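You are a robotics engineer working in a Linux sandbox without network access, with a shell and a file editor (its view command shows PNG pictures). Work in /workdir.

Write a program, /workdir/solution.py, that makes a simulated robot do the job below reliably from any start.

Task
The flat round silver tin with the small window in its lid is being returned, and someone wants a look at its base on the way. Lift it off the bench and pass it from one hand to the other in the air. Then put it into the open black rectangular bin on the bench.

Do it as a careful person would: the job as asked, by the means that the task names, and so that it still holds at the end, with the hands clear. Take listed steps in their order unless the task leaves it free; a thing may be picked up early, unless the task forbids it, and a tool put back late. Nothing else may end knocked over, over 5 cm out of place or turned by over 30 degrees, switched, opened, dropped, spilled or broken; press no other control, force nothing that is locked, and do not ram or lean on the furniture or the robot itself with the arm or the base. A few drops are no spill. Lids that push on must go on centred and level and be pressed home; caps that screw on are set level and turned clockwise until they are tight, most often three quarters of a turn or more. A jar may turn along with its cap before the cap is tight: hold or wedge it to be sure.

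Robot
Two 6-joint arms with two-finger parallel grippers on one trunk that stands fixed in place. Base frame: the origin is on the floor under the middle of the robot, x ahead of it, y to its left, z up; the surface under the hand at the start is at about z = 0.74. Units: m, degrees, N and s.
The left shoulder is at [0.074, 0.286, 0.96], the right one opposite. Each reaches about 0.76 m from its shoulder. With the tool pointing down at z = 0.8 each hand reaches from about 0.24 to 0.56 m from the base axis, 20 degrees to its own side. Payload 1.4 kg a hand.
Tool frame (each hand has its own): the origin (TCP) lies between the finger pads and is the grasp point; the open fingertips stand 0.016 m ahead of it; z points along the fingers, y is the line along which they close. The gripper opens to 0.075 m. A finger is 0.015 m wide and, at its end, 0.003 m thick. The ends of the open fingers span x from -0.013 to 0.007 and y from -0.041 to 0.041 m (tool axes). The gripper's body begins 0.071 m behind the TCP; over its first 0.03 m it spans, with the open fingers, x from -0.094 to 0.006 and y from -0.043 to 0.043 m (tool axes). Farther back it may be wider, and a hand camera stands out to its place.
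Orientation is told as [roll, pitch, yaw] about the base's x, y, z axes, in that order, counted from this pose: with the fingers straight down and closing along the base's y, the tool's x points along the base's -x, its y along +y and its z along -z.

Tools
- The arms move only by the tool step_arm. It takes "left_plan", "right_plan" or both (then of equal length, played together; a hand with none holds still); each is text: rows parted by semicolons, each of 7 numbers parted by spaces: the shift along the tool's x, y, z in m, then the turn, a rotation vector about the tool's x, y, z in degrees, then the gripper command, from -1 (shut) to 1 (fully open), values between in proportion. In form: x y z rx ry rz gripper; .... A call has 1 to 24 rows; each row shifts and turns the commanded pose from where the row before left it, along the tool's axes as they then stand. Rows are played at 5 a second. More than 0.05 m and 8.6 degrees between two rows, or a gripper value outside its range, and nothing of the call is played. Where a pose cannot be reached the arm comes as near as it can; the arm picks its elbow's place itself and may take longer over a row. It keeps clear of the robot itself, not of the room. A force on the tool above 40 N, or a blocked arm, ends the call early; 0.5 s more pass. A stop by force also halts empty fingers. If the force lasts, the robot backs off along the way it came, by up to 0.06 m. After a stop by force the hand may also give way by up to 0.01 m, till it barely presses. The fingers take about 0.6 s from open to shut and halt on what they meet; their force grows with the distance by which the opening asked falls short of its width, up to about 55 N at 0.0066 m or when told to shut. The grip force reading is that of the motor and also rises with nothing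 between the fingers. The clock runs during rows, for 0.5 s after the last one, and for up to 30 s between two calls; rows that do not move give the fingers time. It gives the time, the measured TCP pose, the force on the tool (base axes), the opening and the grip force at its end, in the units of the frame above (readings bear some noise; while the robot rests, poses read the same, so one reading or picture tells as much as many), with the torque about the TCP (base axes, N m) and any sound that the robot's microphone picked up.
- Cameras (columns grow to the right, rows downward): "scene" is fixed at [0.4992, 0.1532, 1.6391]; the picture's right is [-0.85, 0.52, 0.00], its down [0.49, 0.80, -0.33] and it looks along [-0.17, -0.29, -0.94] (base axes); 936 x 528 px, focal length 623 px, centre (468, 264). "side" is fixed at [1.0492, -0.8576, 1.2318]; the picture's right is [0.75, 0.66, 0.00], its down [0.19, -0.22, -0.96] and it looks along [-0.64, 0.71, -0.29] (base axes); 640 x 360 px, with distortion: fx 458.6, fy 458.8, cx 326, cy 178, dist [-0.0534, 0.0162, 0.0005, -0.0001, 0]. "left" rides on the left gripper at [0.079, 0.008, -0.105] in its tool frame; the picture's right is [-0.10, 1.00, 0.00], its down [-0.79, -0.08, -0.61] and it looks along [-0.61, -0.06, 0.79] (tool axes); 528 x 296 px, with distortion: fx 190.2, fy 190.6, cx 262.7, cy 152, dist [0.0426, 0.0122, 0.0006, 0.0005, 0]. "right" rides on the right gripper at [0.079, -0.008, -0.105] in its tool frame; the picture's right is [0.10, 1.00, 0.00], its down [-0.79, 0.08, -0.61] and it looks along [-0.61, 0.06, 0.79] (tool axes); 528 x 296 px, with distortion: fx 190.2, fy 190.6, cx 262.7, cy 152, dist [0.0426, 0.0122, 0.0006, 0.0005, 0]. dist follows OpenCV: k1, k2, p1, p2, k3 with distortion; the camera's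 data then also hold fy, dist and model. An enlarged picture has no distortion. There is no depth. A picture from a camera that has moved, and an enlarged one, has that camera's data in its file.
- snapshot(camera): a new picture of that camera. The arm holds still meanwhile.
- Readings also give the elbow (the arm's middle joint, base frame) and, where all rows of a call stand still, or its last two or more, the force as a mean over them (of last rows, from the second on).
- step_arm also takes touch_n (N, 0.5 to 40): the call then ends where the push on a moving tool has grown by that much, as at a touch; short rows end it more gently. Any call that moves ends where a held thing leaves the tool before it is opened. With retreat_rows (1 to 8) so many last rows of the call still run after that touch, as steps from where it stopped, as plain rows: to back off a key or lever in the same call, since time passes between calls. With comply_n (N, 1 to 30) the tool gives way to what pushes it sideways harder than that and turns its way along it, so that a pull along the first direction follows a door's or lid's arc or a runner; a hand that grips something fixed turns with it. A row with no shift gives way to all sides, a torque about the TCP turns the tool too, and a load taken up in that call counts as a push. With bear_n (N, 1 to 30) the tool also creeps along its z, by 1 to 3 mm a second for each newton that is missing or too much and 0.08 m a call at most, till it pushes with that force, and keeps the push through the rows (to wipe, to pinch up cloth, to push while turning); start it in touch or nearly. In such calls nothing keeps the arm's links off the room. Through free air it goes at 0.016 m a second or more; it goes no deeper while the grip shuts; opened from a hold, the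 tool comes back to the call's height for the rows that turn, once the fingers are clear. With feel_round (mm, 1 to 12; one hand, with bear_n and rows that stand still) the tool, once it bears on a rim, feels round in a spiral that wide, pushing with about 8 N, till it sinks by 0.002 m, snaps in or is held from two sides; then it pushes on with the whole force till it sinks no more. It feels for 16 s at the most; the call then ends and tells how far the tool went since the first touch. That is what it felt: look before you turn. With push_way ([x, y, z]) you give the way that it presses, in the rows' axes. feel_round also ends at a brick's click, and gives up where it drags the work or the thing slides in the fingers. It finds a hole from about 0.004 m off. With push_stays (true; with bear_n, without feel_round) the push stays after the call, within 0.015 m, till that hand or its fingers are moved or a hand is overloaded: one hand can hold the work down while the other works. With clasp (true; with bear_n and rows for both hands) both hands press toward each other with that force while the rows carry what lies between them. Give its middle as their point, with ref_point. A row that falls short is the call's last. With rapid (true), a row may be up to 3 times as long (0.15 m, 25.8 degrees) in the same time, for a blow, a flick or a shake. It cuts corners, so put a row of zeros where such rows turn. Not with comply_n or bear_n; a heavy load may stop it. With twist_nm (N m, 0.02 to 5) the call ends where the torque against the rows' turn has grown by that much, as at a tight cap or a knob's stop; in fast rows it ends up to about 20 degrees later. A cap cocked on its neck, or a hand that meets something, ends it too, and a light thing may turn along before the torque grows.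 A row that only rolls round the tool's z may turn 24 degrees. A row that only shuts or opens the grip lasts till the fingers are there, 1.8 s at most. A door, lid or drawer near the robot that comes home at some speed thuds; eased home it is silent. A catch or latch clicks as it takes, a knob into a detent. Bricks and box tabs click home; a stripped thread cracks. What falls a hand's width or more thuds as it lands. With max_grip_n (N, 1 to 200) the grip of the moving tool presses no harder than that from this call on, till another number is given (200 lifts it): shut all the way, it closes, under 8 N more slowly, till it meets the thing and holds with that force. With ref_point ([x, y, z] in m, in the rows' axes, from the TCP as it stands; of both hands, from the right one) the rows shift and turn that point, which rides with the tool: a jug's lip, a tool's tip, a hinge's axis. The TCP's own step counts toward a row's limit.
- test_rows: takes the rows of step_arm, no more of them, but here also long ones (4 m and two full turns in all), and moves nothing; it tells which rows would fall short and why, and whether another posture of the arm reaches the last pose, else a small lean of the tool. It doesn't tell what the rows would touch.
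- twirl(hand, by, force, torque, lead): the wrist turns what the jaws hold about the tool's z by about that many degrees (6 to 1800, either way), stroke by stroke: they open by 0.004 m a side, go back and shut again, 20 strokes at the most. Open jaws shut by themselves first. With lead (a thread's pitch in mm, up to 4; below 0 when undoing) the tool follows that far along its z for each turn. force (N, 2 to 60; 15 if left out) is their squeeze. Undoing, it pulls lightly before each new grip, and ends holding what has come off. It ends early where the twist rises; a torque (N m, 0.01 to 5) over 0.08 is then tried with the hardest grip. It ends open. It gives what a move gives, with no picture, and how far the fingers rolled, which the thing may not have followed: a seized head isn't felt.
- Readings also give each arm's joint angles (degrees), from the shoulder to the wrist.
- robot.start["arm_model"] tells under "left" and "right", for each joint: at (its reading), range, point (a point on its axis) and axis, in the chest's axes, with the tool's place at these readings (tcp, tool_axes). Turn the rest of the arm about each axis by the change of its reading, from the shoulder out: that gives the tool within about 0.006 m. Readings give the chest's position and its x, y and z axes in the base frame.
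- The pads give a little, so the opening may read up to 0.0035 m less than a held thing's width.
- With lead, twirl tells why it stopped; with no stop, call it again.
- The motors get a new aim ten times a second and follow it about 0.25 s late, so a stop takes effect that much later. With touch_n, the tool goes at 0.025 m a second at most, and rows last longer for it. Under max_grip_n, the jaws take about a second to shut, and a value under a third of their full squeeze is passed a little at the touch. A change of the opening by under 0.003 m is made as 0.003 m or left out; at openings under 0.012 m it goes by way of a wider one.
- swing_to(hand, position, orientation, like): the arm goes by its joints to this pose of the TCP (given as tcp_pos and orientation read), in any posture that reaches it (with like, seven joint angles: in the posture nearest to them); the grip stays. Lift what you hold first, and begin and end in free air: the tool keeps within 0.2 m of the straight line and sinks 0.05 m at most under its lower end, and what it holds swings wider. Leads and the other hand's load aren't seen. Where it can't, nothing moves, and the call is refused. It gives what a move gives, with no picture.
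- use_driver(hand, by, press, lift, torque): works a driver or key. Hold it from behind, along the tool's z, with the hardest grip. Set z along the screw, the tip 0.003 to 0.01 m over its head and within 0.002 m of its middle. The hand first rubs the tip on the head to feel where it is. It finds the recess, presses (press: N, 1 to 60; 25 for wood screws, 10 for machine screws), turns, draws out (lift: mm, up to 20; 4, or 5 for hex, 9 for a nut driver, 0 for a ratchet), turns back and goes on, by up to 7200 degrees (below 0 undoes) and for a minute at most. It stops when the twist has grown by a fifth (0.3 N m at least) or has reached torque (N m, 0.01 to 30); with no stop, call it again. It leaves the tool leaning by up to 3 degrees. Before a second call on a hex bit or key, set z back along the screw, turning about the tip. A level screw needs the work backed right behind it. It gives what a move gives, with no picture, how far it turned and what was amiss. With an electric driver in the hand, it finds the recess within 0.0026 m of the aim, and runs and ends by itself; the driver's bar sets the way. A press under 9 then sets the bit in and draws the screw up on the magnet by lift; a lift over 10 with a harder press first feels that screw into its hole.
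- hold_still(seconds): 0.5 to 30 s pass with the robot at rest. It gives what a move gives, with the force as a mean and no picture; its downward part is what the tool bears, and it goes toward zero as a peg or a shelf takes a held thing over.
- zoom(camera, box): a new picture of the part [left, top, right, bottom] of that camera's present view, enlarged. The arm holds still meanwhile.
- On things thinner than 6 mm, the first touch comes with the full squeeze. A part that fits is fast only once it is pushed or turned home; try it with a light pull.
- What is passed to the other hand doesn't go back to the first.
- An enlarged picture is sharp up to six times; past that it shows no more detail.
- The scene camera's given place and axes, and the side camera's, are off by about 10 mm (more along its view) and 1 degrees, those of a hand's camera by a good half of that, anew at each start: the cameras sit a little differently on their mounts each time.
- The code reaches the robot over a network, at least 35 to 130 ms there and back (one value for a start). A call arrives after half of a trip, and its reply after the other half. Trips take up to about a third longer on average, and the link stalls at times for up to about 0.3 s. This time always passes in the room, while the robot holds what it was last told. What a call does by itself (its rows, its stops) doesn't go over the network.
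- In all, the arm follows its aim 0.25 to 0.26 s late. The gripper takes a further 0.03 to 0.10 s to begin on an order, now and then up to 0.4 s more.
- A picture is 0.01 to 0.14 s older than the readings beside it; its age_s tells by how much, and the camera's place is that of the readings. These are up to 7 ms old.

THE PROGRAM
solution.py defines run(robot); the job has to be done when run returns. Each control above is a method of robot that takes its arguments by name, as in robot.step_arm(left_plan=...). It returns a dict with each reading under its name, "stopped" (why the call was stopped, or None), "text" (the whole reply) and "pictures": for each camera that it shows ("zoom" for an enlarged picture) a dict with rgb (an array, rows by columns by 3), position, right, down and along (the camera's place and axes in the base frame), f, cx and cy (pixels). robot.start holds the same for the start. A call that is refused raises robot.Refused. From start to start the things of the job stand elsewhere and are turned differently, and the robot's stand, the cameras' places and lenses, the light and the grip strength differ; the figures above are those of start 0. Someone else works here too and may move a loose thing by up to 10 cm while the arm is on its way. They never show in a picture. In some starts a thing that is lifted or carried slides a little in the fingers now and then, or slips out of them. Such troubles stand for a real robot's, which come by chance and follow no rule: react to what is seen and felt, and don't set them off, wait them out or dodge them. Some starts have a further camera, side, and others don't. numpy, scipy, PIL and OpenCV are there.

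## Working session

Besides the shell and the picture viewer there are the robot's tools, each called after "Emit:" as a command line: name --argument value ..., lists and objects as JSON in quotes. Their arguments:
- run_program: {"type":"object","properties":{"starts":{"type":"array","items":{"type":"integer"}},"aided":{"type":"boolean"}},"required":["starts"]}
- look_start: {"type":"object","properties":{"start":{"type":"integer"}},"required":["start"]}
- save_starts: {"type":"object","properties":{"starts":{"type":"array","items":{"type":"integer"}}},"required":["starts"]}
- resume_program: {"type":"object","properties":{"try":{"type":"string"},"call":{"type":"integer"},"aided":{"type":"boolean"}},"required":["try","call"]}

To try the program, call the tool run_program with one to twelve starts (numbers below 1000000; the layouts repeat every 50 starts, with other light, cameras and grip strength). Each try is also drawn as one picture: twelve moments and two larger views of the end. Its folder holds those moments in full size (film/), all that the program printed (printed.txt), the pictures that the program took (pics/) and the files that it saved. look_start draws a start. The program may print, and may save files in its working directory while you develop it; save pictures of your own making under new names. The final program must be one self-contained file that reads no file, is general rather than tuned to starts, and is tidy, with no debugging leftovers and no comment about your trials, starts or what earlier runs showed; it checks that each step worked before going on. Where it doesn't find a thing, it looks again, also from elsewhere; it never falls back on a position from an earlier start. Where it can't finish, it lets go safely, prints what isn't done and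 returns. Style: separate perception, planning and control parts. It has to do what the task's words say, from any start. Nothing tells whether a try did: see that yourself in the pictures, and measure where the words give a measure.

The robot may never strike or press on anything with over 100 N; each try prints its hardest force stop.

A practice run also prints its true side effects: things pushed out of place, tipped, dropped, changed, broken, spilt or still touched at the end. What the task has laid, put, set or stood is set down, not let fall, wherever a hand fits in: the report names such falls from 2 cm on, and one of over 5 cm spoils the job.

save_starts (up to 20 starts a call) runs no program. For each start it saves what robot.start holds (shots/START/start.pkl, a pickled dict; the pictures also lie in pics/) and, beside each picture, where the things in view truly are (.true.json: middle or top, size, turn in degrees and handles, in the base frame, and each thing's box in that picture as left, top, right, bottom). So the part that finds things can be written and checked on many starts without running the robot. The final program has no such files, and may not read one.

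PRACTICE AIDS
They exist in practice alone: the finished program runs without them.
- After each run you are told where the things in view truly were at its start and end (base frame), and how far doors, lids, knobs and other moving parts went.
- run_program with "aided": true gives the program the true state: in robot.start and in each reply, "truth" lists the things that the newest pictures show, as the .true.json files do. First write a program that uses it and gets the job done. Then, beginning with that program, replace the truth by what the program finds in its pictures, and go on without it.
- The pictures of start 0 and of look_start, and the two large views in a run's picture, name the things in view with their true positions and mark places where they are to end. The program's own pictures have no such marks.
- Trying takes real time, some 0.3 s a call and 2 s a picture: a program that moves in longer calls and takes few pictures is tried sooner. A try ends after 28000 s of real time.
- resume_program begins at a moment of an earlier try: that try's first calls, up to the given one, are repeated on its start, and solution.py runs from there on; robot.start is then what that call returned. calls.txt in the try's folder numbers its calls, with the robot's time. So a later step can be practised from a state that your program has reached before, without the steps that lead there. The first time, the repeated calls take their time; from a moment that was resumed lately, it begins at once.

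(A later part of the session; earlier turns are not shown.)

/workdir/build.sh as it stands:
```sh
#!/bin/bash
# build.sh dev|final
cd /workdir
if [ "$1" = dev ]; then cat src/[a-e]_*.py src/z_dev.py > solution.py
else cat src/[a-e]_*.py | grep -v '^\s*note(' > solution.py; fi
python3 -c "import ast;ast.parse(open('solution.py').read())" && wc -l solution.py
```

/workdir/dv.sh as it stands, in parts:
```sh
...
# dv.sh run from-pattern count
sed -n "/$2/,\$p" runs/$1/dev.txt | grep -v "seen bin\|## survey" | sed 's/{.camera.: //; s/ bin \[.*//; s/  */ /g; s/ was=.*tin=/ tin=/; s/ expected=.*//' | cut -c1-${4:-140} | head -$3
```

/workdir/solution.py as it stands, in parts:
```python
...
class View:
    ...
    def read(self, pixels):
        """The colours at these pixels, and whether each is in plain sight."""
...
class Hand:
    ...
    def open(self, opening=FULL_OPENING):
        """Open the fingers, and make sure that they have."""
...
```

```bash
cd /workdir && ./build.sh final && awk 'length>120{print FNR": "length}' solution.py; grep -n -i "note(\|truth\|pickle\|open(\"\|debug\|trial\|TODO\|start [0-9]" solution.py; python3 - <<'EOF'
import ast,re,builtins
src=open('/workdir/solution.py').read(); t=ast.parse(src)
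defs=[n.name for n in ast.walk(t) if isinstance(n,(ast.FunctionDef,ast.ClassDef))]
for n in t.body:
    if isinstance(n,ast.Assign):
        defs+=[x.id for tg in n.targets for x in ast.walk(tg) if isinstance(x,ast.Name)]
print('unused:',[d for d in defs if not d.startswith('__') and len(re.findall(r'\b'+d+r'\b',src))<2])
bound=set(dir(builtins))|set(defs)
for n in ast.walk(t):
    if isinstance(n,ast.Name) and isinstance(n.ctx,ast.Store): bound.add(n.id)
    if isinstance(n,ast.arg): bound.add(n.arg)
    if isinstance(n,ast.alias): bound.add(n.asname or n.name)
    if isinstance(n,ast.ExceptHandler) and n.name: bound.add(n.name)
print('undefined:',{n.id for n in ast.walk(t) if isinstance(n,ast.Name)}-bound)
EOF
cp solution.py final_v3.py; rm -rf src_bak038; cp -r src src_bak038
```

```text
1450 solution.py
unused: ['run']
undefined: set()
```

Emit:
run_program --starts '[801,823,849,804,808,812,816,827,832,836,840,844]'

```text
start 801: the program ran to its end; ended at 87 s after 63 calls; force stops 0; side effects: none; picture: runs/038_start801/film.png
truly, at the start (base frame, m): desiccant tin middle [0.488, -0.237, 0.752], turned 61.0 degrees; returns bin middle [0.435, 0.135, 0.775], turned 115.0 degrees; lithium cell middle [0.568, -0.32, 0.749], turned -83.0 degrees; lithium cell middle [0.612, -0.32, 0.749], turned -88.0 degrees; keystone jack middle [0.566, -0.42, 0.755], turned -98.0 degrees; keystone jack middle [0.567, -0.451, 0.755], turned -107.0 degrees; lithium cell middle [0.656, -0.32, 0.749], turned -93.0 degrees; keystone jack middle [0.618, -0.422, 0.755], turned -108.0 degrees; keystone jack middle [0.571, -0.487, 0.755], turned -114.0 degrees; keystone jack middle [0.616, -0.455, 0.755], turned -97.0 degrees
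truly, at the end (base frame, m): desiccant tin middle [0.466, 0.143, 0.756], turned -132.0 degrees; returns bin middle [0.435, 0.135, 0.775], turned 115.0 degrees; lithium cell middle [0.568, -0.32, 0.749], turned -83.0 degrees; white test lead middle [0.551, 0.374, 0.743]; keystone jack middle [0.566, -0.42, 0.755], turned -98.0 degrees; keystone jack middle [0.567, -0.451, 0.755], turned -107.0 degrees; lithium cell middle [0.612, -0.32, 0.749], turned -88.0 degrees; keystone jack middle [0.571, -0.487, 0.755], turned -114.0 degrees; white lead second plug middle [0.532, 0.523, 0.746], turned 0.0 degrees; keystone jack middle [0.618, -0.422, 0.755], turned -108.0 degrees; white lead first plug middle [0.572, 0.498, 0.746], turned 0.0 degrees; keystone jack middle [0.616, -0.455, 0.755], turned -97.0 degrees; green test lead middle [0.621, 0.374, 0.743]; jacks bin middle [0.615, -0.46, 0.762], turned -90.0 degrees; lithium cell middle [0.656, -0.32, 0.749], turned -93.0 degrees; keystone jack middle [0.62, -0.491, 0.755], turned -65.0 degrees
truly, parts that move: cell tester test button slides from 0 (shut) to 3 (open) mm: -0 at the start, -0 to -0 on the way, -0 at the end; insert press power switch turns from -24 (shut) to 24 (open) degrees: -24 at the start, -24 to -24 on the way, -24 at the end; insert press handle slides from 0 (shut) to 62 (open) mm: -0 at the start, -0 to -0 on the way, -0 at the end
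Done: the tin was passed from hand to hand and lies in the bin.

start 823: the program ran to its end; ended at 93 s after 70 calls; force stops 0; side effects: none; picture: runs/038_start823/film.png
truly, at the start (base frame, m): desiccant tin middle [0.488, -0.129, 0.752], turned 143.0 degrees; returns bin middle [0.473, 0.106, 0.775], turned 5.0 degrees; keystone jack middle [0.521, -0.437, 0.755], turned -114.0 degrees; keystone jack middle [0.517, -0.401, 0.755], turned -107.0 degrees; keystone jack middle [0.516, -0.37, 0.755], turned -98.0 degrees; keystone jack middle [0.57, -0.441, 0.755], turned -65.0 degrees; jacks bin middle [0.565, -0.41, 0.762], turned -90.0 degrees; keystone jack middle [0.566, -0.405, 0.755], turned -97.0 degrees; dead cells bin middle [0.565, -0.555, 0.762], turned -90.0 degrees; keystone jack middle [0.568, -0.372, 0.755], turned -108.0 degrees; lithium cell middle [0.518, -0.27, 0.749], turned -83.0 degrees; lithium cell middle [0.562, -0.27, 0.749], turned -88.0 degrees
truly, at the end (base frame, m): desiccant tin middle [0.485, 0.065, 0.756], turned -96.0 degrees; returns bin middle [0.473, 0.106, 0.775], turned 5.0 degrees; keystone jack middle [0.516, -0.37, 0.755], turned -98.0 degrees; keystone jack middle [0.517, -0.401, 0.755], turned -107.0 degrees; white test lead middle [0.501, 0.424, 0.743]; lithium cell middle [0.518, -0.27, 0.749], turned -83.0 degrees; keystone jack middle [0.521, -0.437, 0.755], turned -114.0 degrees; keystone jack middle [0.568, -0.372, 0.755], turned -108.0 degrees; lithium cell middle [0.562, -0.27, 0.749], turned -88.0 degrees; keystone jack middle [0.566, -0.405, 0.755], turned -97.0 degrees; jacks bin middle [0.565, -0.41, 0.762], turned -90.0 degrees; green test lead middle [0.571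, 0.424, 0.743]; keystone jack middle [0.57, -0.441, 0.755], turned -65.0 degrees; lithium cell middle [0.606, -0.27, 0.749], turned -93.0 degrees; white lead second plug middle [0.482, 0.573, 0.746], turned 0.0 degrees; white lead first plug middle [0.522, 0.548, 0.746], turned 0.0 degrees
truly, parts that move: insert press power switch turns from -24 (shut) to 24 (open) degrees: -24 at the start, -24 to -24 on the way, -24 at the end; cell tester test button slides from 0 (shut) to 3 (open) mm: -0 at the start, -0 to -0 on the way, -0 at the end; insert press handle slides from 0 (shut) to 62 (open) mm: -0 at the start, -0 to -0 on the way, -0 at the end
Setback: the tin has moved.
Done: the tin was passed from hand to hand and lies in the bin.

start 849: the program ran to its end; ended at 89 s after 67 calls; force stops 0; side effects: none; picture: runs/038_start849/film.png
truly, at the start (base frame, m): desiccant tin middle [0.515, -0.142, 0.752], turned -150.0 degrees; returns bin middle [0.469, 0.102, 0.775], turned 144.0 degrees; keystone jack middle [0.571, -0.437, 0.755], turned -114.0 degrees; keystone jack middle [0.567, -0.401, 0.755], turned -107.0 degrees; keystone jack middle [0.566, -0.37, 0.755], turned -98.0 degrees; keystone jack middle [0.62, -0.441, 0.755], turned -65.0 degrees; jacks bin middle [0.615, -0.41, 0.762], turned -90.0 degrees; keystone jack middle [0.616, -0.404, 0.755], turned -97.0 degrees; dead cells bin middle [0.615, -0.555, 0.762], turned -90.0 degrees; lithium cell middle [0.568, -0.27, 0.749], turned -83.0 degrees
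truly, at the end (base frame, m): desiccant tin middle [0.444, 0.043, 0.756], turned -81.0 degrees; returns bin middle [0.469, 0.102, 0.775], turned 145.0 degrees; keystone jack middle [0.566, -0.37, 0.755], turned -98.0 degrees; white test lead middle [0.551, 0.424, 0.743]; keystone jack middle [0.567, -0.401, 0.755], turned -107.0 degrees; lithium cell middle [0.568, -0.27, 0.749], turned -83.0 degrees; keystone jack middle [0.571, -0.437, 0.755], turned -114.0 degrees; keystone jack middle [0.618, -0.372, 0.755], turned -108.0 degrees; lithium cell middle [0.612, -0.27, 0.749], turned -88.0 degrees; keystone jack middle [0.616, -0.404, 0.755], turned -97.0 degrees; jacks bin middle [0.615, -0.41, 0.762], turned -90.0 degrees; keystone jack middle [0.62, -0.441, 0.755], turned -65.0 degrees; green test lead middle [0.621, 0.424, 0.743]; white lead second plug middle [0.532, 0.573, 0.746], turned 0.0 degrees; lithium cell middle [0.656, -0.27, 0.749], turned -93.0 degrees; dead cells bin middle [0.615, -0.555, 0.762], turned -90.0 degrees
truly, parts that move: cell tester test button slides from 0 (shut) to 3 (open) mm: -0 at the start, -0 to -0 on the way, -0 at the end; insert press power switch turns from -24 (shut) to 24 (open) degrees: -24 at the start, -24 to -24 on the way, -24 at the end; insert press handle slides from 0 (shut) to 62 (open) mm: -0 at the start, -0 to -0 on the way, -0 at the end
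Setback: the tin has moved.
Done: the tin was passed from hand to hand and lies in the bin.

start 804: the program ran to its end; ended at 84 s after 61 calls; force stops 0; side effects: none; picture: runs/038_start804/film.png
truly, at the start (base frame, m): desiccant tin middle [0.447, -0.308, 0.752], turned -118.0 degrees; returns bin middle [0.421, 0.12, 0.775], turned -82.0 degrees; keystone jack middle [0.566, -0.47, 0.755], turned -98.0 degrees; keystone jack middle [0.567, -0.501, 0.755], turned -107.0 degrees; keystone jack middle [0.571, -0.537, 0.755], turned -114.0 degrees; lithium cell middle [0.568, -0.37, 0.749], turned -83.0 degrees
truly, at the end (base frame, m): desiccant tin middle [0.479, 0.094, 0.756], turned 45.0 degrees; returns bin middle [0.421, 0.12, 0.775], turned -82.0 degrees; white test lead middle [0.551, 0.324, 0.743]; lithium cell middle [0.568, -0.37, 0.749], turned -83.0 degrees; white lead second plug middle [0.532, 0.473, 0.746], turned 0.0 degrees; keystone jack middle [0.566, -0.47, 0.755], turned -98.0 degrees; white lead first plug middle [0.572, 0.448, 0.746], turned 0.0 degrees; lithium cell middle [0.612, -0.37, 0.749], turned -88.0 degrees; keystone jack middle [0.567, -0.501, 0.755], turned -107.0 degrees; green test lead middle [0.621, 0.324, 0.743]; green lead second plug middle [0.602, 0.473, 0.746], turned 0.0 degrees; keystone jack middle [0.571, -0.537, 0.755], turned -114.0 degrees; keystone jack middle [0.618, -0.472, 0.755], turned -108.0 degrees; lithium cell middle [0.656, -0.37, 0.749], turned -93.0 degrees; keystone jack middle [0.616, -0.505, 0.755], turned -97.0 degrees; jacks bin middle [0.615, -0.51, 0.762], turned -90.0 degrees
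truly, parts that move: insert press power switch turns from -24 (shut) to 24 (open) degrees: -24 at the start, -24 to -24 on the way, -24 at the end; insert press handle slides from 0 (shut) to 62 (open) mm: -0 at the start, -0 to -0 on the way, -0 at the end; cable tester test button slides from 0 (shut) to 3 (open) mm: -0 at the start, -0 to -0 on the way, -0 at the end
Done: the tin was passed from hand to hand and lies in the bin.

start 808: the program ran to its end; ended at 91 s after 65 calls; force stops 0; side effects: none; picture: runs/038_start808/film.png
truly, at the start (base frame, m): desiccant tin middle [0.424, -0.207, 0.752], turned 100.0 degrees; returns bin middle [0.523, 0.111, 0.775], turned 104.0 degrees; lithium cell middle [0.518, -0.27, 0.749], turned -83.0 degrees; lithium cell middle [0.562, -0.27, 0.749], turned -88.0 degrees; keystone jack middle [0.516, -0.37, 0.755], turned -98.0 degrees; lithium cell middle [0.606, -0.27, 0.749], turned -93.0 degrees; keystone jack middle [0.517, -0.401, 0.755], turned -107.0 degrees; keystone jack middle [0.568, -0.372, 0.755], turned -108.0 degrees; keystone jack middle [0.521, -0.437, 0.755], turned -114.0 degrees; lithium cell middle [0.65, -0.27, 0.749], turned -98.0 degrees; keystone jack middle [0.566, -0.405, 0.755], turned -97.0 degrees
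truly, at the end (base frame, m): desiccant tin middle [0.574, 0.111, 0.756], turned -125.0 degrees; returns bin middle [0.523, 0.111, 0.775], turned 104.0 degrees; keystone jack middle [0.516, -0.37, 0.755], turned -98.0 degrees; keystone jack middle [0.517, -0.401, 0.755], turned -107.0 degrees; lithium cell middle [0.518, -0.27, 0.749], turned -83.0 degrees; white test lead middle [0.501, 0.424, 0.743]; keystone jack middle [0.521, -0.437, 0.755], turned -114.0 degrees; keystone jack middle [0.568, -0.372, 0.755], turned -108.0 degrees; lithium cell middle [0.562, -0.27, 0.749], turned -88.0 degrees; keystone jack middle [0.566, -0.405, 0.755], turned -97.0 degrees; jacks bin middle [0.565, -0.41, 0.762], turned -90.0 degrees; keystone jack middle [0.57, -0.441, 0.755], turned -65.0 degrees; green test lead middle [0.571, 0.424, 0.743]; lithium cell middle [0.606, -0.27, 0.749], turned -93.0 degrees; lithium cell middle [0.65, -0.27, 0.749], turned -98.0 degrees; dead cells bin middle [0.565, -0.555, 0.762], turned -90.0 degrees
truly, parts that move: cell tester test button slides from 0 (shut) to 3 (open) mm: -0 at the start, -0 to -0 on the way, -0 at the end; insert press power switch turns from -24 (shut) to 24 (open) degrees: -24 at the start, -24 to -24 on the way, -24 at the end; insert press handle slides from 0 (shut) to 62 (open) mm: -0 at the start, -0 to -0 on the way, -0 at the end
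Setback: the tin has moved.
Done: the tin was passed from hand to hand and lies in the bin.

start 812: the program ran to its end; ended at 83 s after 61 calls; force stops 0; side effects: none; picture: runs/038_start812/film.png
truly, at the start (base frame, m): desiccant tin middle [0.413, -0.073, 0.752], turned -82.0 degrees; returns bin middle [0.524, 0.102, 0.775], turned 37.0 degrees; keystone jack middle [0.571, -0.437, 0.755], turned -114.0 degrees; keystone jack middle [0.567, -0.401, 0.755], turned -107.0 degrees; keystone jack middle [0.566, -0.37, 0.755], turned -98.0 degrees; jacks bin middle [0.615, -0.41, 0.762], turned -90.0 degrees; keystone jack middle [0.616, -0.405, 0.755], turned -97.0 degrees; keystone jack middle [0.62, -0.441, 0.755], turned -65.0 degrees; lithium cell middle [0.568, -0.27, 0.749], turned -83.0 degrees; keystone jack middle [0.618, -0.372, 0.755], turned -108.0 degrees; dead cells bin middle [0.615, -0.555, 0.762], turned -90.0 degrees
truly, at the end (base frame, m): desiccant tin middle [0.555, 0.076, 0.756], turned 28.0 degrees; returns bin middle [0.524, 0.102, 0.775], turned 37.0 degrees; keystone jack middle [0.566, -0.37, 0.755], turned -98.0 degrees; keystone jack middle [0.567, -0.401, 0.755], turned -107.0 degrees; lithium cell middle [0.568, -0.27, 0.749], turned -83.0 degrees; white test lead middle [0.551, 0.424, 0.743]; keystone jack middle [0.571, -0.437, 0.755], turned -114.0 degrees; keystone jack middle [0.618, -0.372, 0.755], turned -108.0 degrees; lithium cell middle [0.612, -0.27, 0.749], turned -88.0 degrees; keystone jack middle [0.616, -0.405, 0.755], turned -97.0 degrees; jacks bin middle [0.615, -0.41, 0.762], turned -90.0 degrees; keystone jack middle [0.62, -0.441, 0.755], turned -65.0 degrees;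 green test lead middle [0.621, 0.424, 0.743]; white lead second plug middle [0.532, 0.573, 0.746], turned 0.0 degrees; lithium cell middle [0.656, -0.27, 0.749], turned -93.0 degrees; dead cells bin middle [0.615, -0.555, 0.762], turned -90.0 degrees
truly, parts that move: insert press power switch turns from -24 (shut) to 24 (open) degrees: -24 at the start, -24 to -24 on the way, -24 at the end; cell tester test button slides from 0 (shut) to 3 (open) mm: -0 at the start, -0 to -0 on the way, -0 at the end; insert press handle slides from 0 (shut) to 62 (open) mm: -0 at the start, -0 to -0 on the way, -0 at the end
Done: the tin was passed from hand to hand and lies in the bin.

start 816: the program ran to its end; ended at 164 s after 132 calls; force stops 0; side effects: none; picture: runs/038_start816/film.png
truly, at the start (base frame, m): desiccant tin middle [0.438, -0.276, 0.752], turned 48.0 degrees; returns bin middle [0.559, -0.032, 0.775], turned -25.0 degrees; lithium cell middle [0.568, -0.37, 0.749], turned -83.0 degrees; keystone jack middle [0.566, -0.47, 0.755], turned -98.0 degrees; lithium cell middle [0.612, -0.37, 0.749], turned -88.0 degrees; keystone jack middle [0.567, -0.501, 0.755], turned -107.0 degrees
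truly, at the end (base frame, m): desiccant tin middle [0.546, -0.095, 0.756], turned 143.0 degrees; returns bin middle [0.559, -0.032, 0.775], turned -25.0 degrees; white test lead middle [0.551, 0.324, 0.743]; lithium cell middle [0.568, -0.37, 0.749], turned -83.0 degrees; white lead second plug middle [0.532, 0.473, 0.746], turned 0.0 degrees; keystone jack middle [0.566, -0.47, 0.755], turned -98.0 degrees; white lead first plug middle [0.572, 0.448, 0.746], turned 0.0 degrees; lithium cell middle [0.612, -0.37, 0.749], turned -88.0 degrees; keystone jack middle [0.567, -0.501, 0.755], turned -107.0 degrees; green test lead middle [0.621, 0.324, 0.743]; green lead second plug middle [0.602, 0.473, 0.746], turned 0.0 degrees; keystone jack middle [0.571, -0.537, 0.755], turned -114.0 degrees; keystone jack middle [0.618, -0.472, 0.755], turned -108.0 degrees; lithium cell middle [0.656, -0.37, 0.749], turned -93.0 degrees; keystone jack middle [0.616, -0.504, 0.755], turned -97.0 degrees; jacks bin middle [0.615, -0.51, 0.762], turned -90.0 degrees
truly, parts that move: insert press power switch turns from -24 (shut) to 24 (open) degrees: -24 at the start, -24 to -24 on the way, -24 at the end; insert press handle slides from 0 (shut) to 62 (open) mm: -0 at the start, -0 to -0 on the way, -0 at the end
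Setback: the tin slipped out of the right hand.
Setback: the tin slipped out of the right hand.
Setback: the tin slipped out of the right hand.
Setback: the tin slipped out of the right hand.
Done: the tin was passed from hand to hand and lies in the bin.

start 827: the program ran to its end; ended at 115 s after 90 calls; force stops 0; side effects: none; picture: runs/038_start827/film.png
truly, at the start (base frame, m): desiccant tin middle [0.493, -0.056, 0.752], turned 141.0 degrees; returns bin middle [0.476, 0.151, 0.775], turned -80.0 degrees; keystone jack middle [0.567, -0.401, 0.755], turned -107.0 degrees; keystone jack middle [0.571, -0.437, 0.755], turned -114.0 degrees; keystone jack middle [0.566, -0.37, 0.755], turned -98.0 degrees; white test lead middle [0.551, 0.424, 0.743]; keystone jack middle [0.616, -0.405, 0.755], turned -97.0 degrees; lithium cell middle [0.568, -0.27, 0.749], turned -83.0 degrees; jacks bin middle [0.615, -0.41, 0.762], turned -90.0 degrees; keystone jack middle [0.62, -0.441, 0.755], turned -65.0 degrees; keystone jack middle [0.618, -0.372, 0.755], turned -108.0 degrees; dead cells bin middle [0.615, -0.555, 0.762], turned -90.0 degrees; green test lead middle [0.621, 0.424, 0.743]
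truly, at the end (base frame, m): desiccant tin middle [0.512, 0.152, 0.756], turned -52.0 degrees; returns bin middle [0.476, 0.151, 0.775], turned -80.0 degrees; keystone jack middle [0.566, -0.37, 0.755], turned -98.0 degrees; keystone jack middle [0.567, -0.401, 0.755], turned -107.0 degrees; lithium cell middle [0.568, -0.27, 0.749], turned -83.0 degrees; white test lead middle [0.551, 0.424, 0.743]; keystone jack middle [0.571, -0.437, 0.755], turned -114.0 degrees; keystone jack middle [0.618, -0.372, 0.755], turned -108.0 degrees; lithium cell middle [0.612, -0.27, 0.749], turned -88.0 degrees; keystone jack middle [0.616, -0.405, 0.755], turned -97.0 degrees; jacks bin middle [0.615, -0.41, 0.762], turned -90.0 degrees; keystone jack middle [0.62, -0.441, 0.755], turned -65.0 degrees; green test lead middle [0.621, 0.424, 0.743]; white lead second plug middle [0.532, 0.573, 0.746], turned 0.0 degrees; lithium cell middle [0.656, -0.27, 0.749], turned -93.0 degrees; white lead first plug middle [0.572, 0.548, 0.746], turned 0.0 degrees
truly, parts that move: insert press power switch turns from -24 (shut) to 24 (open) degrees: -24 at the start, -24 to -24 on the way, -24 at the end; cell tester test button slides from 0 (shut) to 3 (open) mm: -0 at the start, -0 to -0 on the way, -0 at the end; insert press handle slides from 0 (shut) to 62 (open) mm: -0 at the start, -0 to -0 on the way, -0 at the end
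Setback: the tin slipped out of the right hand.
Setback: the right arm stopped in row 1 (right hand): the held thing left the tool; the commanded pose is now the measured one.
Done: the tin was passed from hand to hand and lies in the bin.

start 832: the program ran to its end; ended at 84 s after 62 calls; force stops 0; side effects: none; picture: runs/038_start832/film.png
truly, at the start (base frame, m): desiccant tin middle [0.365, -0.194, 0.752], turned -31.0 degrees; returns bin middle [0.439, 0.091, 0.775], turned 169.0 degrees; lithium cell middle [0.518, -0.32, 0.749], turned -83.0 degrees; lithium cell middle [0.562, -0.32, 0.749], turned -88.0 degrees; keystone jack middle [0.516, -0.42, 0.755], turned -98.0 degrees; keystone jack middle [0.517, -0.451, 0.755], turned -107.0 degrees; lithium cell middle [0.606, -0.32, 0.749], turned -93.0 degrees; keystone jack middle [0.568, -0.422, 0.755], turned -108.0 degrees
truly, at the end (base frame, m): desiccant tin middle [0.451, 0.056, 0.756], turned 20.0 degrees; returns bin middle [0.439, 0.091, 0.775], turned 169.0 degrees; white test lead middle [0.501, 0.374, 0.743]; lithium cell middle [0.518, -0.32, 0.749], turned -83.0 degrees; keystone jack middle [0.516, -0.42, 0.755], turned -98.0 degrees; keystone jack middle [0.517, -0.451, 0.755], turned -107.0 degrees; lithium cell middle [0.562, -0.32, 0.749], turned -88.0 degrees; keystone jack middle [0.521, -0.487, 0.755], turned -114.0 degrees; keystone jack middle [0.568, -0.422, 0.755], turned -108.0 degrees; white lead second plug middle [0.482, 0.523, 0.746], turned 0.0 degrees; green test lead middle [0.571, 0.374, 0.743]; white lead first plug middle [0.522, 0.498, 0.746], turned 0.0 degrees; keystone jack middle [0.566, -0.455, 0.755], turned -97.0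 degrees; jacks bin middle [0.565, -0.46, 0.762], turned -90.0 degrees; lithium cell middle [0.606, -0.32, 0.749], turned -93.0 degrees; keystone jack middle [0.57, -0.491, 0.755], turned -65.0 degrees
truly, parts that move: insert press power switch turns from -24 (shut) to 24 (open) degrees: -24 at the start, -24 to -24 on the way, -24 at the end; insert press handle slides from 0 (shut) to 62 (open) mm: -0 at the start, -0 to -0 on the way, -0 at the end
Done: the tin was passed from hand to hand and lies in the bin.

start 836: the program ran to its end; ended at 86 s after 64 calls; force stops 0; side effects: none; picture: runs/038_start836/film.png
truly, at the start (base frame, m): desiccant tin middle [0.59, -0.141, 0.752], turned -161.0 degrees; returns bin middle [0.64, 0.039, 0.775], turned 4.0 degrees; keystone jack middle [0.616, -0.47, 0.755], turned -98.0 degrees; keystone jack middle [0.617, -0.501, 0.755], turned -107.0 degrees
truly, at the end (base frame, m): desiccant tin middle [0.633, 0.003, 0.756], turned -86.0 degrees; returns bin middle [0.64, 0.039, 0.775], turned 4.0 degrees; white test lead middle [0.601, 0.324, 0.743]; white lead second plug middle [0.582, 0.473, 0.746], turned 0.0 degrees; lithium cell middle [0.618, -0.37, 0.749], turned -83.0 degrees; white lead first plug middle [0.622, 0.448, 0.746], turned 0.0 degrees; keystone jack middle [0.616, -0.47, 0.755], turned -98.0 degrees; lithium cell middle [0.662, -0.37, 0.749], turned -88.0 degrees; green test lead middle [0.671, 0.324, 0.743]; green lead second plug middle [0.652, 0.473, 0.746], turned 0.0 degrees; keystone jack middle [0.621, -0.538, 0.755], turned -114.0 degrees; keystone jack middle [0.668, -0.472, 0.755], turned -108.0 degrees; jacks bin middle [0.665, -0.51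, 0.762], turned -90.0 degrees; lithium cell middle [0.706, -0.37, 0.749], turned -93.0 degrees; green lead first plug middle [0.692, 0.448, 0.746], turned 0.0 degrees
truly, parts that move: insert press power switch turns from -24 (shut) to 24 (open) degrees: -24 at the start, -24 to -24 on the way, -24 at the end; cell tester test button slides from 0 (shut) to 3 (open) mm: -0 at the start, -0 to -0 on the way, -0 at the end; insert press handle slides from 0 (shut) to 62 (open) mm: -0 at the start, -0 to -0 on the way, -0 at the end; cable tester test button slides from 0 (shut) to 3 (open) mm: -0 at the start, -0 to -0 on the way, -0 at the end; label printer print button slides from 0 (shut) to 3 (open) mm: -0 at the start, -0 to -0 on the way, -0 at the end
Done: the tin was passed from hand to hand and lies in the bin.

start 840: the program ran to its end; ended at 89 s after 66 calls; force stops 0; side effects: none; picture: runs/038_start840/film.png
truly, at the start (base frame, m): desiccant tin middle [0.409, -0.158, 0.752], turned -130.0 degrees; returns bin middle [0.479, 0.027, 0.775], turned -47.0 degrees; lithium cell middle [0.568, -0.32, 0.749], turned -83.0 degrees; lithium cell middle [0.612, -0.32, 0.749], turned -88.0 degrees; keystone jack middle [0.566, -0.42, 0.755], turned -98.0 degrees
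truly, at the end (base frame, m): desiccant tin middle [0.454, 0.006, 0.756], turned -84.0 degrees; returns bin middle [0.479, 0.027, 0.775], turned -47.0 degrees; white test lead middle [0.551, 0.374, 0.743]; lithium cell middle [0.568, -0.32, 0.749], turned -83.0 degrees; keystone jack middle [0.566, -0.42, 0.755], turned -98.0 degrees; keystone jack middle [0.567, -0.451, 0.755], turned -107.0 degrees; lithium cell middle [0.612, -0.32, 0.749], turned -88.0 degrees; keystone jack middle [0.571, -0.487, 0.755], turned -114.0 degrees; green test lead middle [0.621, 0.374, 0.743]; keystone jack middle [0.618, -0.422, 0.755], turned -108.0 degrees; keystone jack middle [0.616, -0.455, 0.755], turned -97.0 degrees; jacks bin middle [0.615, -0.46, 0.762], turned -90.0 degrees; lithium cell middle [0.656, -0.32, 0.749], turned -93.0 degrees; keystone jack middle [0.62, -0.491, 0.755], turned -65.0 degrees; lithium cell middle [0.7, -0.32, 0.749], turned -98.0 degrees
truly, parts that move: insert press power switch turns from -24 (shut) to 24 (open) degrees: -24 at the start, -24 to -24 on the way, -24 at the end; insert press handle slides from 0 (shut) to 62 (open) mm: -0 at the start, -0 to -0 on the way, -0 at the end
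Done: the tin was passed from hand to hand and lies in the bin.

start 844: the program ran to its end; ended at 118 s after 89 calls; force stops 0; side effects: none; picture: runs/038_start844/film.png
truly, at the start (base frame, m): desiccant tin middle [0.411, -0.166, 0.752], turned -93.0 degrees; returns bin middle [0.489, 0.055, 0.775], turned 65.0 degrees; lithium cell middle [0.568, -0.32, 0.749], turned -83.0 degrees; lithium cell middle [0.612, -0.32, 0.749], turned -88.0 degrees; keystone jack middle [0.567, -0.451, 0.755], turned -107.0 degrees; lithium cell middle [0.656, -0.32, 0.749], turned -93.0 degrees; keystone jack middle [0.571, -0.487, 0.755], turned -114.0 degrees; keystone jack middle [0.616, -0.455, 0.755], turned -97.0 degrees; jacks bin middle [0.615, -0.46, 0.762], turned -90.0 degrees
truly, at the end (base frame, m): desiccant tin middle [0.525, 0.037, 0.756], turned 50.0 degrees; returns bin middle [0.489, 0.055, 0.775], turned 65.0 degrees; white test lead middle [0.551, 0.374, 0.743]; lithium cell middle [0.568, -0.32, 0.749], turned -83.0 degrees; keystone jack middle [0.566, -0.42, 0.755], turned -98.0 degrees; white lead second plug middle [0.532, 0.523, 0.746], turned 0.0 degrees; lithium cell middle [0.612, -0.32, 0.749], turned -88.0 degrees; keystone jack middle [0.571, -0.487, 0.755], turned -114.0 degrees; white lead first plug middle [0.572, 0.498, 0.746], turned 0.0 degrees; keystone jack middle [0.618, -0.422, 0.755], turned -108.0 degrees; green test lead middle [0.621, 0.374, 0.743]; jacks bin middle [0.615, -0.46, 0.762], turned -90.0 degrees; lithium cell middle [0.656, -0.32, 0.749], turned -93.0 degrees; green lead second plug middle [0.602, 0.523, 0.746], turned 0.0 degrees; green lead first plug middle [0.642,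 0.498, 0.746], turned 0.0 degrees; lithium cell middle [0.7, -0.32, 0.749], turned -98.0 degrees
truly, parts that move: insert press power switch turns from -24 (shut) to 24 (open) degrees: -24 at the start, -24 to -24 on the way, -24 at the end; insert press handle slides from 0 (shut) to 62 (open) mm: -0 at the start, -0 to -0 on the way, -0 at the end
Setback: the tin slipped out of the right hand.
Setback: the tin has moved.
Done: the tin was passed from hand to hand and lies in the bin.
```

View /workdir/runs/038_start816/film.png

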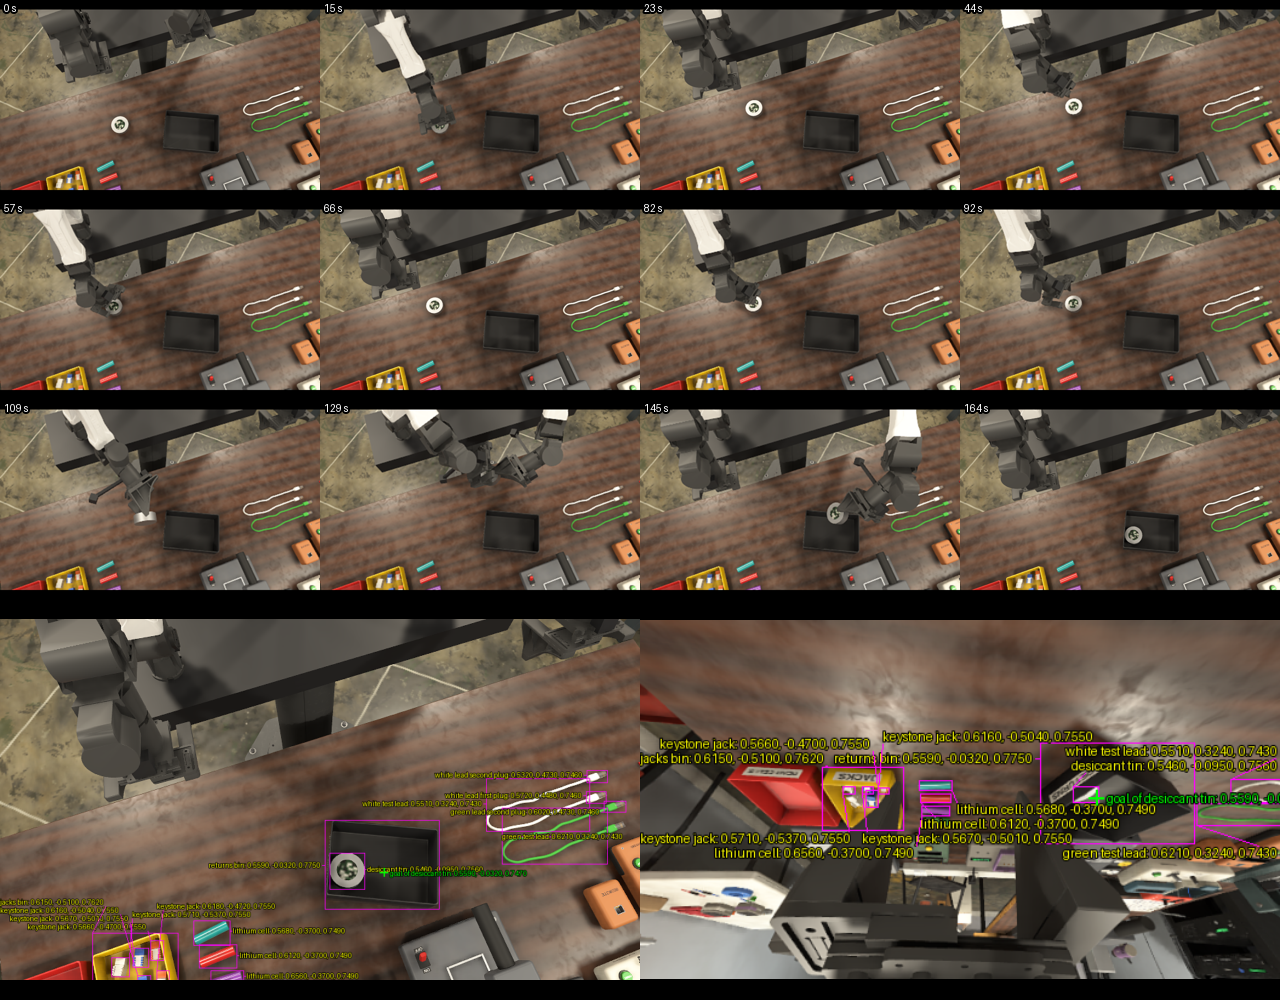

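```bash
cd /workdir && ls runs/038_start816 runs/038_start816/pics | tr '\n' ' '; echo; head -30 runs/038_start816/calls.txt | cut -c1-200
```

```text
runs/038_start816: calls.txt film film.png pics printed.txt solution.py  runs/038_start816/pics: 000_left.json 000_left.png 000_right.json 000_right.png 000_scene.json 000_scene.png 000_side.json 000_side.png 003_scene.json 003_scene.png 005_right.json 005_right.png 010_right.json 010_right.png 013_right.json 013_right.png 020_right.json 020_right.png 024_scene.json 024_scene.png 026_right.json 026_right.png 031_right.json 031_right.png 035_right.json 035_right.png 044_scene.json 044_scene.png 046_right.json 046_right.png 050_right.json 050_right.png 054_right.json 054_right.png 064_scene.json 064_scene.png 066_right.json 066_right.png 070_right.json 070_right.png 073_right.json 073_right.png 084_scene.json 084_scene.png 086_right.json 086_right.png 090_right.json 090_right.png 097_right.json 097_right.png 105_right.json 105_right.png 113_right.json 113_right.png 116_left.json 116_left.png 120_left.json 120_left.png 122_left.json 122_left.png 124_left.json 124_left.png 134_left.json 134_left.png 136_left.json 136_left.png 140_left.json 140_left.png 142_left.json 142_left.png 144_left.json 144_left.png 153_left.json 153_left.png 
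1 1.6 s step_arm
2 3.8 s step_arm
3 3.8 s snapshot
4 7.5 s step_arm
5 7.6 s snapshot
6 9.7 s step_arm
7 10.4 s step_arm
8 11.2 s step_arm
9 11.3 s snapshot
10 12.4 s hold_still
11 13.2 s step_arm
12 13.2 s snapshot
13 14.8 s step_arm
14 16.2 s step_arm
15 17.2 s hold_still
16 18.4 s step_arm
17 19.8 s step_arm
18 19.9 s snapshot
19 22.1 s step_arm
20 23.3 s step_arm
21 23.3 s snapshot
22 27.5 s step_arm
23 27.6 s snapshot
24 31.8 s step_arm
25 33.1 s step_arm
26 33.9 s step_arm
27 34.0 s snapshot
28 35.1 s hold_still
29 35.9 s step_arm
30 36.7 s step_arm
```

```bash
cd /workdir && ./build.sh dev
```

```text
1529 solution.py
```

Emit:
run_program --starts '[816,827]' --aided true

```text
start 816: the program ran to its end; ended at 82 s after 60 calls; force stops 0; side effects: none; picture: runs/039_start816/film.png
truly, at the start (base frame, m): desiccant tin middle [0.438, -0.276, 0.752], turned 48.0 degrees; returns bin middle [0.559, -0.032, 0.775], turned -25.0 degrees; lithium cell middle [0.568, -0.37, 0.749], turned -83.0 degrees; keystone jack middle [0.566, -0.47, 0.755], turned -98.0 degrees; lithium cell middle [0.612, -0.37, 0.749], turned -88.0 degrees; keystone jack middle [0.567, -0.501, 0.755], turned -107.0 degrees
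truly, at the end (base frame, m): desiccant tin middle [0.565, -0.067, 0.756], turned 159.0 degrees; returns bin middle [0.559, -0.032, 0.775], turned -25.0 degrees; white test lead middle [0.551, 0.324, 0.743]; lithium cell middle [0.568, -0.37, 0.749], turned -83.0 degrees; white lead second plug middle [0.532, 0.473, 0.746], turned 0.0 degrees; keystone jack middle [0.566, -0.47, 0.755], turned -98.0 degrees; white lead first plug middle [0.572, 0.448, 0.746], turned 0.0 degrees; lithium cell middle [0.612, -0.37, 0.749], turned -88.0 degrees; keystone jack middle [0.567, -0.501, 0.755], turned -107.0 degrees; green test lead middle [0.621, 0.324, 0.743]; green lead second plug middle [0.602, 0.473, 0.746], turned 0.0 degrees; keystone jack middle [0.571, -0.537, 0.755], turned -114.0 degrees; keystone jack middle [0.618, -0.472, 0.755], turned -108.0 degrees; lithium cell middle [0.656, -0.37, 0.749], turned -93.0 degrees; keystone jack middle [0.616, -0.504, 0.755], turned -97.0 degrees; green lead first plug middle [0.642, 0.448, 0.746], turned 0.0 degrees
truly, parts that move: insert press power switch turns from -24 (shut) to 24 (open) degrees: -24 at the start, -24 to -24 on the way, -24 at the end; insert press handle slides from 0 (shut) to 62 (open) mm: -0 at the start, -0 to -0 on the way, -0 at the end
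Done: the tin was passed from hand to hand and lies in the bin.

start 827: the program ran to its end; ended at 83 s after 64 calls; force stops 0; side effects: none; picture: runs/039_start827/film.png
truly, at the start (base frame, m): desiccant tin middle [0.493, -0.056, 0.752], turned 141.0 degrees; returns bin middle [0.476, 0.151, 0.775], turned -80.0 degrees; keystone jack middle [0.567, -0.401, 0.755], turned -107.0 degrees; keystone jack middle [0.571, -0.437, 0.755], turned -114.0 degrees; keystone jack middle [0.566, -0.37, 0.755], turned -98.0 degrees; white test lead middle [0.551, 0.424, 0.743]; keystone jack middle [0.616, -0.405, 0.755], turned -97.0 degrees; lithium cell middle [0.568, -0.27, 0.749], turned -83.0 degrees; jacks bin middle [0.615, -0.41, 0.762], turned -90.0 degrees; keystone jack middle [0.62, -0.441, 0.755], turned -65.0 degrees; keystone jack middle [0.618, -0.372, 0.755], turned -108.0 degrees; dead cells bin middle [0.615, -0.555, 0.762], turned -90.0 degrees; green test lead middle [0.621, 0.424, 0.743]
truly, at the end (base frame, m): desiccant tin middle [0.538, 0.152, 0.756], turned -67.0 degrees; returns bin middle [0.476, 0.151, 0.775], turned -80.0 degrees; keystone jack middle [0.566, -0.37, 0.755], turned -98.0 degrees; keystone jack middle [0.567, -0.401, 0.755], turned -107.0 degrees; lithium cell middle [0.568, -0.27, 0.749], turned -83.0 degrees; white test lead middle [0.551, 0.424, 0.743]; keystone jack middle [0.571, -0.437, 0.755], turned -114.0 degrees; keystone jack middle [0.618, -0.372, 0.755], turned -108.0 degrees; lithium cell middle [0.612, -0.27, 0.749], turned -88.0 degrees; keystone jack middle [0.616, -0.405, 0.755], turned -97.0 degrees; jacks bin middle [0.615, -0.41, 0.762], turned -90.0 degrees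; keystone jack middle [0.62, -0.441, 0.755], turned -65.0 degrees; green test lead middle [0.621, 0.424, 0.743]; white lead second plug middle [0.532, 0.573, 0.746], turned 0.0 degrees; lithium cell middle [0.656, -0.27, 0.749], turned -93.0 degrees; white lead first plug middle [0.572, 0.548, 0.746], turned 0.0 degrees
truly, parts that move: insert press power switch turns from -24 (shut) to 24 (open) degrees: -24 at the start, -24 to -24 on the way, -24 at the end; cell tester test button slides from 0 (shut) to 3 (open) mm: -0 at the start, -0 to -0 on the way, -0 at the end; insert press handle slides from 0 (shut) to 62 (open) mm: -0 at the start, -0 to -0 on the way, -0 at the end
Done: the tin was passed from hand to hand and lies in the bin.
```

```bash
cd /workdir && cp final_v3.py solution.py; sed 's/  */ /g; s/{.camera.: //; s/ was=.*tin=/ tin=/; s/ bin \[.*//; s/ bin=([^)]*)//; s/np.float64//g' runs/039_start816/dev.txt | grep -v "## survey" | sed -n '12,75p' | cut -c1-190
```

```text
 10 t 11.0 hold r rows 1 {'seconds': 0.5} at [ 403.4 -274.3 792.1] F [-3.4, -1.5, 0.9] w 74.9/74.9 q [ 5 15 141 -11 92 0] 
 11 t 11.8 step r rows 1 at [ 401.9 -275.6 788.3] F [-2.0, -0.2, 1.5] w 74.9/74.9 q [ 5 16 141 -12 92 0] 
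 12 snapshot 'right'} tin [0.438, -0.276, 0.752] yaw 48.0 tilt 0
## line up hand=([ 401.8 -275.7 788.4] z[ 32.5 2.5 -47.1] yaw -176) skew [-1.7 -0.2 1.2] tin=[ 439.8 -274.4 751. ]
 13 t 13.5 step r rows 5 at [ 434.3 -274. 759.8] F [-4.6, -0.3, 2.5] w 74.9/74.9 q [ 5 27 134 -15 92 -1] 
 14 t 14.8 step r rows 1 {'max_grip_n': 35} at [ 435.9 -274.4 760.5] F [-2.7, 0.8, 2.6] w 74.9/65.0 q [ 5 27 134 -16 92 -1] 
 15 t 15.9 hold r rows 1 {'seconds': 0.5} at [ 436. -274.4 760.5] F [-3.4, 0.5, 2.0] w 74.9/65.0 q [ 5 27 134 -16 92 -1] 
 16 t 17.1 step r rows 3 at [ 432.3 -275.1 791.9] F [1.0, 0.6, -4.8] w 74.9/65.0 q [ 5 20 132 -6 92 -1] 
 17 t 18.5 step r rows 4 at [ 363.7 -280.9 874.6] F [5.1, 1.1, -0.1] w 74.9/65.0 q [ 5 -8 142 11 92 -1] 
 18 snapshot 'right'} tin [0.365, -0.279, 0.865] yaw 48.0 tilt 1
## held held=([2.6 0. 9.7] z[-33.1 0. -46.8] yaw 180) tin=([ 366.5 -280.5 865.4] z[-0.3 0.1 57.3] yaw 4)
 19 t 19.7 step r rows 1 at [ 361.1 -280.5 897.5] F [0.3, -0.3, -4.1] w 74.9/65.0 q [ 5 -11 138 18 92 -1] 
 20 t 23.7 step r rows 17 at [ 491.7 -177.9 975.8] F [0.8, -0.2, 2.9] w 74.9/65.0 q [ 34 23 140 -70 159 91] 
 21 t 26.2 hold r rows 1 {'seconds': 2.0} at [ 491.8 -177.8 976. ] F [-0.2, -0.8, 0.5] w 74.9/65.0 q [ 34 23 140 -70 159 91] 
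 22 t 27.3 hold r rows 1 {'seconds': 0.5} at [ 491.7 -177.8 975.9] F [1.1, -0.1, 1.2] w 74.9/65.0 q [ 34 23 140 -70 159 91] 
 23 t 32.7 step r rows 24 at [378.2 -56.2 930.6] F [-0.3, 1.9, -4.2] w 74.9/65.0 q [ 25 5 123 11 50 -39] 
 24 snapshot 'right'} tin [0.374, -0.051, 0.922] yaw 124.0 tilt 19
## held held=([2.5 0. 9.8] z[-33.1 0. -46.8] yaw 180) tin=([379.4 -50.1 922.7] z[ -3.3 -18.8 54. ] yaw 79)
 25 t 34.0 hold r rows 1 {'seconds': 0.5} at [378.2 -56.1 931.1] F [-0.2, 0.5, -3.3] w 74.9/65.0 q [ 25 5 123 11 50 -39] 
## passing tin=([379.4 -49.7 923.4] z[ -3.4 -18.8 54. ] yaw 79)
 26 t 36.4 step l rows 9 at [ 351. 34.6 1065.9] F [-3.6, 2.1, -4.4] w 74.9/65.0 q [24 9 88 54 53 35] 
 27 snapshot 'left'} tin [0.375, -0.051, 0.922] yaw 124.0 tilt 19
 28 t 38.4 step l rows 4 at [367.9 43.9 961.7] F [0.7, 1.2, 2.2] w 74.9/65.0 q [ 16 15 124 -7 28 45] 
 29 t 39.6 step l rows 3 at [365.3 12.3 942.8] F [0.6, 1.6, 1.7] w 74.9/65.0 q [ 21 20 125 -18 31 52] 
 30 snapshot 'left'} tin [0.375, -0.051, 0.923] yaw 124.0 tilt 19
 31 t 41.2 step l rows 3 at [372.4 -14.2 927.4] F [-3.7, 2.1, 1.3] w 74.9/65.0 q [ 24 25 122 -23 34 56] 
 32 snapshot 'left'} tin [0.375, -0.051, 0.923] yaw 124.0 tilt 19
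 33 t 42.8 step l rows 3 at [375.1 -31.3 927.1] F [-2.9, 2.2, 2.1] w 74.9/65.0 q [ 26 28 122 -30 35 64] 
 34 snapshot 'left'} tin [0.375, -0.051, 0.923] yaw 124.0 tilt 19
 35 t 43.9 step l rows 1 at [380.5 -35.9 928.7] F [-4.0, 2.9, 1.5] w 74.9/65.0 q [ 26 29 120 -30 35 64] 
 36 t 46.4 step l rows 1 {'max_grip_n': 35} at [381. -36.2 926.5] F [-1.7, 1.3, -0.4] w 25.1/65.0 q [ 26 29 120 -30 35 64] 
 37 t 47.5 hold r rows 1 {'seconds': 0.5} at [378.6 -56.7 932.8] F [-0.5, 1.2, -3.1] w 25.1/65.0 q [ 25 5 122 12 50 -39] 
 38 t 48.5 step r rows 1 at [379.1 -56. 934.9] F [0.8, 1.0, -2.1] w 24.7/74.9 q [ 25 5 122 11 50 -39] 
 39 t 49.8 step r rows 4 at [ 371. -123.1 955.8] F [2.1, 1.2, 0.7] w 24.7/74.9 q [ 14 -2 124 25 42 -52] 
 40 t 52.8 step r rows 12 at [ 328. -328.2 976.7] F [-1.3, 2.4, -3.3] w 24.7/74.9 q [ -5 -4 109 61 90 -7] 
 41 t 53.9 hold r rows 1 {'seconds': 0.5} at [ 328. -328.3 976.7] F [0.2, 0.2, -1.9] w 24.7/74.9 q [ -5 -4 109 61 90 -7] 
 42 snapshot 'left'} tin [0.375, -0.051, 0.924] yaw 124.0 tilt 18
## held held=([ 1.1 0. 13.2] z[ -0. -57.3 0. ] yaw 180) tin=([380.9 -49. 921.9] z[ -0. -16.2 55. ] yaw 80)
## placing tool=([543.2 -57.2 789.8] z[ 14.8 -30.8 -46. ] yaw 178) held=([ 1.1 0. 13.2] z[ -0. -57.3 0. ] yaw 180)
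 43 t 58.0 step l rows 7 at [478.3 29.1 951.5] F [-2.8, -0.6, -1.3] w 24.7/74.9 q [24 34 72 44 66 22] 
 44 snapshot 'left'} tin [0.477, 0.018, 0.941] yaw 144.0 tilt 62
## held held=([ 2.9 0. 10.7] z[ -0. -57.3 -0. ] yaw -180) tin=([478.4 23.5 941.9] z[-11.2 -48.1 29. ] yaw 89)
## follow bin hand=([478.5 29.2 951.4] z[ 16.3 -30.9 -45.4] yaw 178) skew [-0.2 -2.2 1.5]
## placing tool=([561.8 -41.4 789.8] z[ 19.9 -27.8 -46. ] yaw -172) held=([ 2.9 0. 10.7] z[ -0. -57.3 -0. ] yaw -180)
 45 t 62.4 step l rows 2 at [530.3 6.2 952.7] F [-13.7, 6.3, -4.5] w 24.7/74.9 q [24 48 50 51 72 33] 
 46 t 63.4 step l rows 2 at [537.2 -6.6 926.2] F [-1.3, 0.3, 1.8] w 24.7/74.9 q [25 51 51 47 72 34] 
 47 snapshot 'left'} tin [0.538, -0.015, 0.916] yaw 154.0 tilt 62
## held held=([ 2.8 0. 10.8] z[ 0. -57.3 0. ] yaw 180) tin=([538.6 -11.9 916.4] z[ -3. -49.7 28.4] yaw 102)
## follow bin hand=([537.3 -6.4 926. ] z[ 19.9 -27.2 -46.3] yaw -172) skew [-0.6 -1.7 1.4] seen=([558.2 -29. 739.2] z[-0. 0. 57.3] yaw 156)
 48 t 65.1 step l rows 2 at [539.9 -13.1 898.2] F [-2.3, 1.4, 0.9] w 24.7/74.9 q [26 53 53 42 72 34] 
 49 snapshot 'left'} tin [0.541, -0.023, 0.885] yaw 154.0 tilt 61
## held held=([ 4.2 0. 13.4] z[ 0. -57.3 0. ] yaw 180) tin=([540.6 -19.6 885.8] z[ -2.6 -49.9 28. ] yaw 101)
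## follow bin hand=([539.9 -12.7 898.1] z[ 19.9 -27.1 -46.4] yaw -172) skew [-0.6 -1.8 1.4] seen=([558.8 -29.3 738.8] z[-0. 0. 57.3] yaw 156)
 50 t 67.0 step l rows 1 at [543.8 -19.5 870.7] F [-6.4, 4.0, 0.1] w 24.7/74.9 q [26 56 54 39 73 35] 
 51 snapshot 'left'} tin [0.545, -0.029, 0.857] yaw 154.0 tilt 61
## held held=([ 3.6 0. 14.6] z[ 0. -57.3 0. ] yaw 180) tin=([545.4 -26.9 857.2] z[ -2.5 -50. 27.9] yaw 100)
## follow bin hand=([543.7 -19.6 870.2] z[ 19.6 -27.3 -46.4] yaw -172) skew [-0.3 -1.7 1.2] seen=([559.1 -30.7 738.9] z[ 0. 0. 57.3] yaw 156)
 52 t 69.8 step l rows 5 at [554. -32.7 812.7] F [-13.3, 6.0, 0.2] w 24.7/74.9 q [27 65 50 35 73 35] 
 53 t 71.5 step l rows 6 at [564.8 -45. 791.9] F [-7.9, 4.7, 2.0] w 24.7/74.9 q [28 71 43 34 73 36] 
 54 t 72.5 step l rows 2 at [569. -48.1 791. ] F [7.1, -4.1, 2.5] w 24.7/74.9 q [28 70 46 30 73 36] 
## down gap=[ 8.3 -5.8 3.6] overreach=[-12.5 8.6 -16.1]
 55 t 73.3 step l rows 1 at [570.3 -48.7 791.7] F [-11.3, 5.1, 1.3] w 24.7/74.9 q [28 73 38 36 73 36] 
 56 t 74.3 step l rows 1 at [570.2 -49.3 792.6] F [-6.5, 4.1, -0.1] w 54.7/74.9 q [28 74 38 36 73 36] 
 57 t 76.3 step l rows 7 at [547.2 -32.3 821.4] F [9.9, -5.8, -0.1] w 54.7/74.9 q [27 62 54 34 73 36] 
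```

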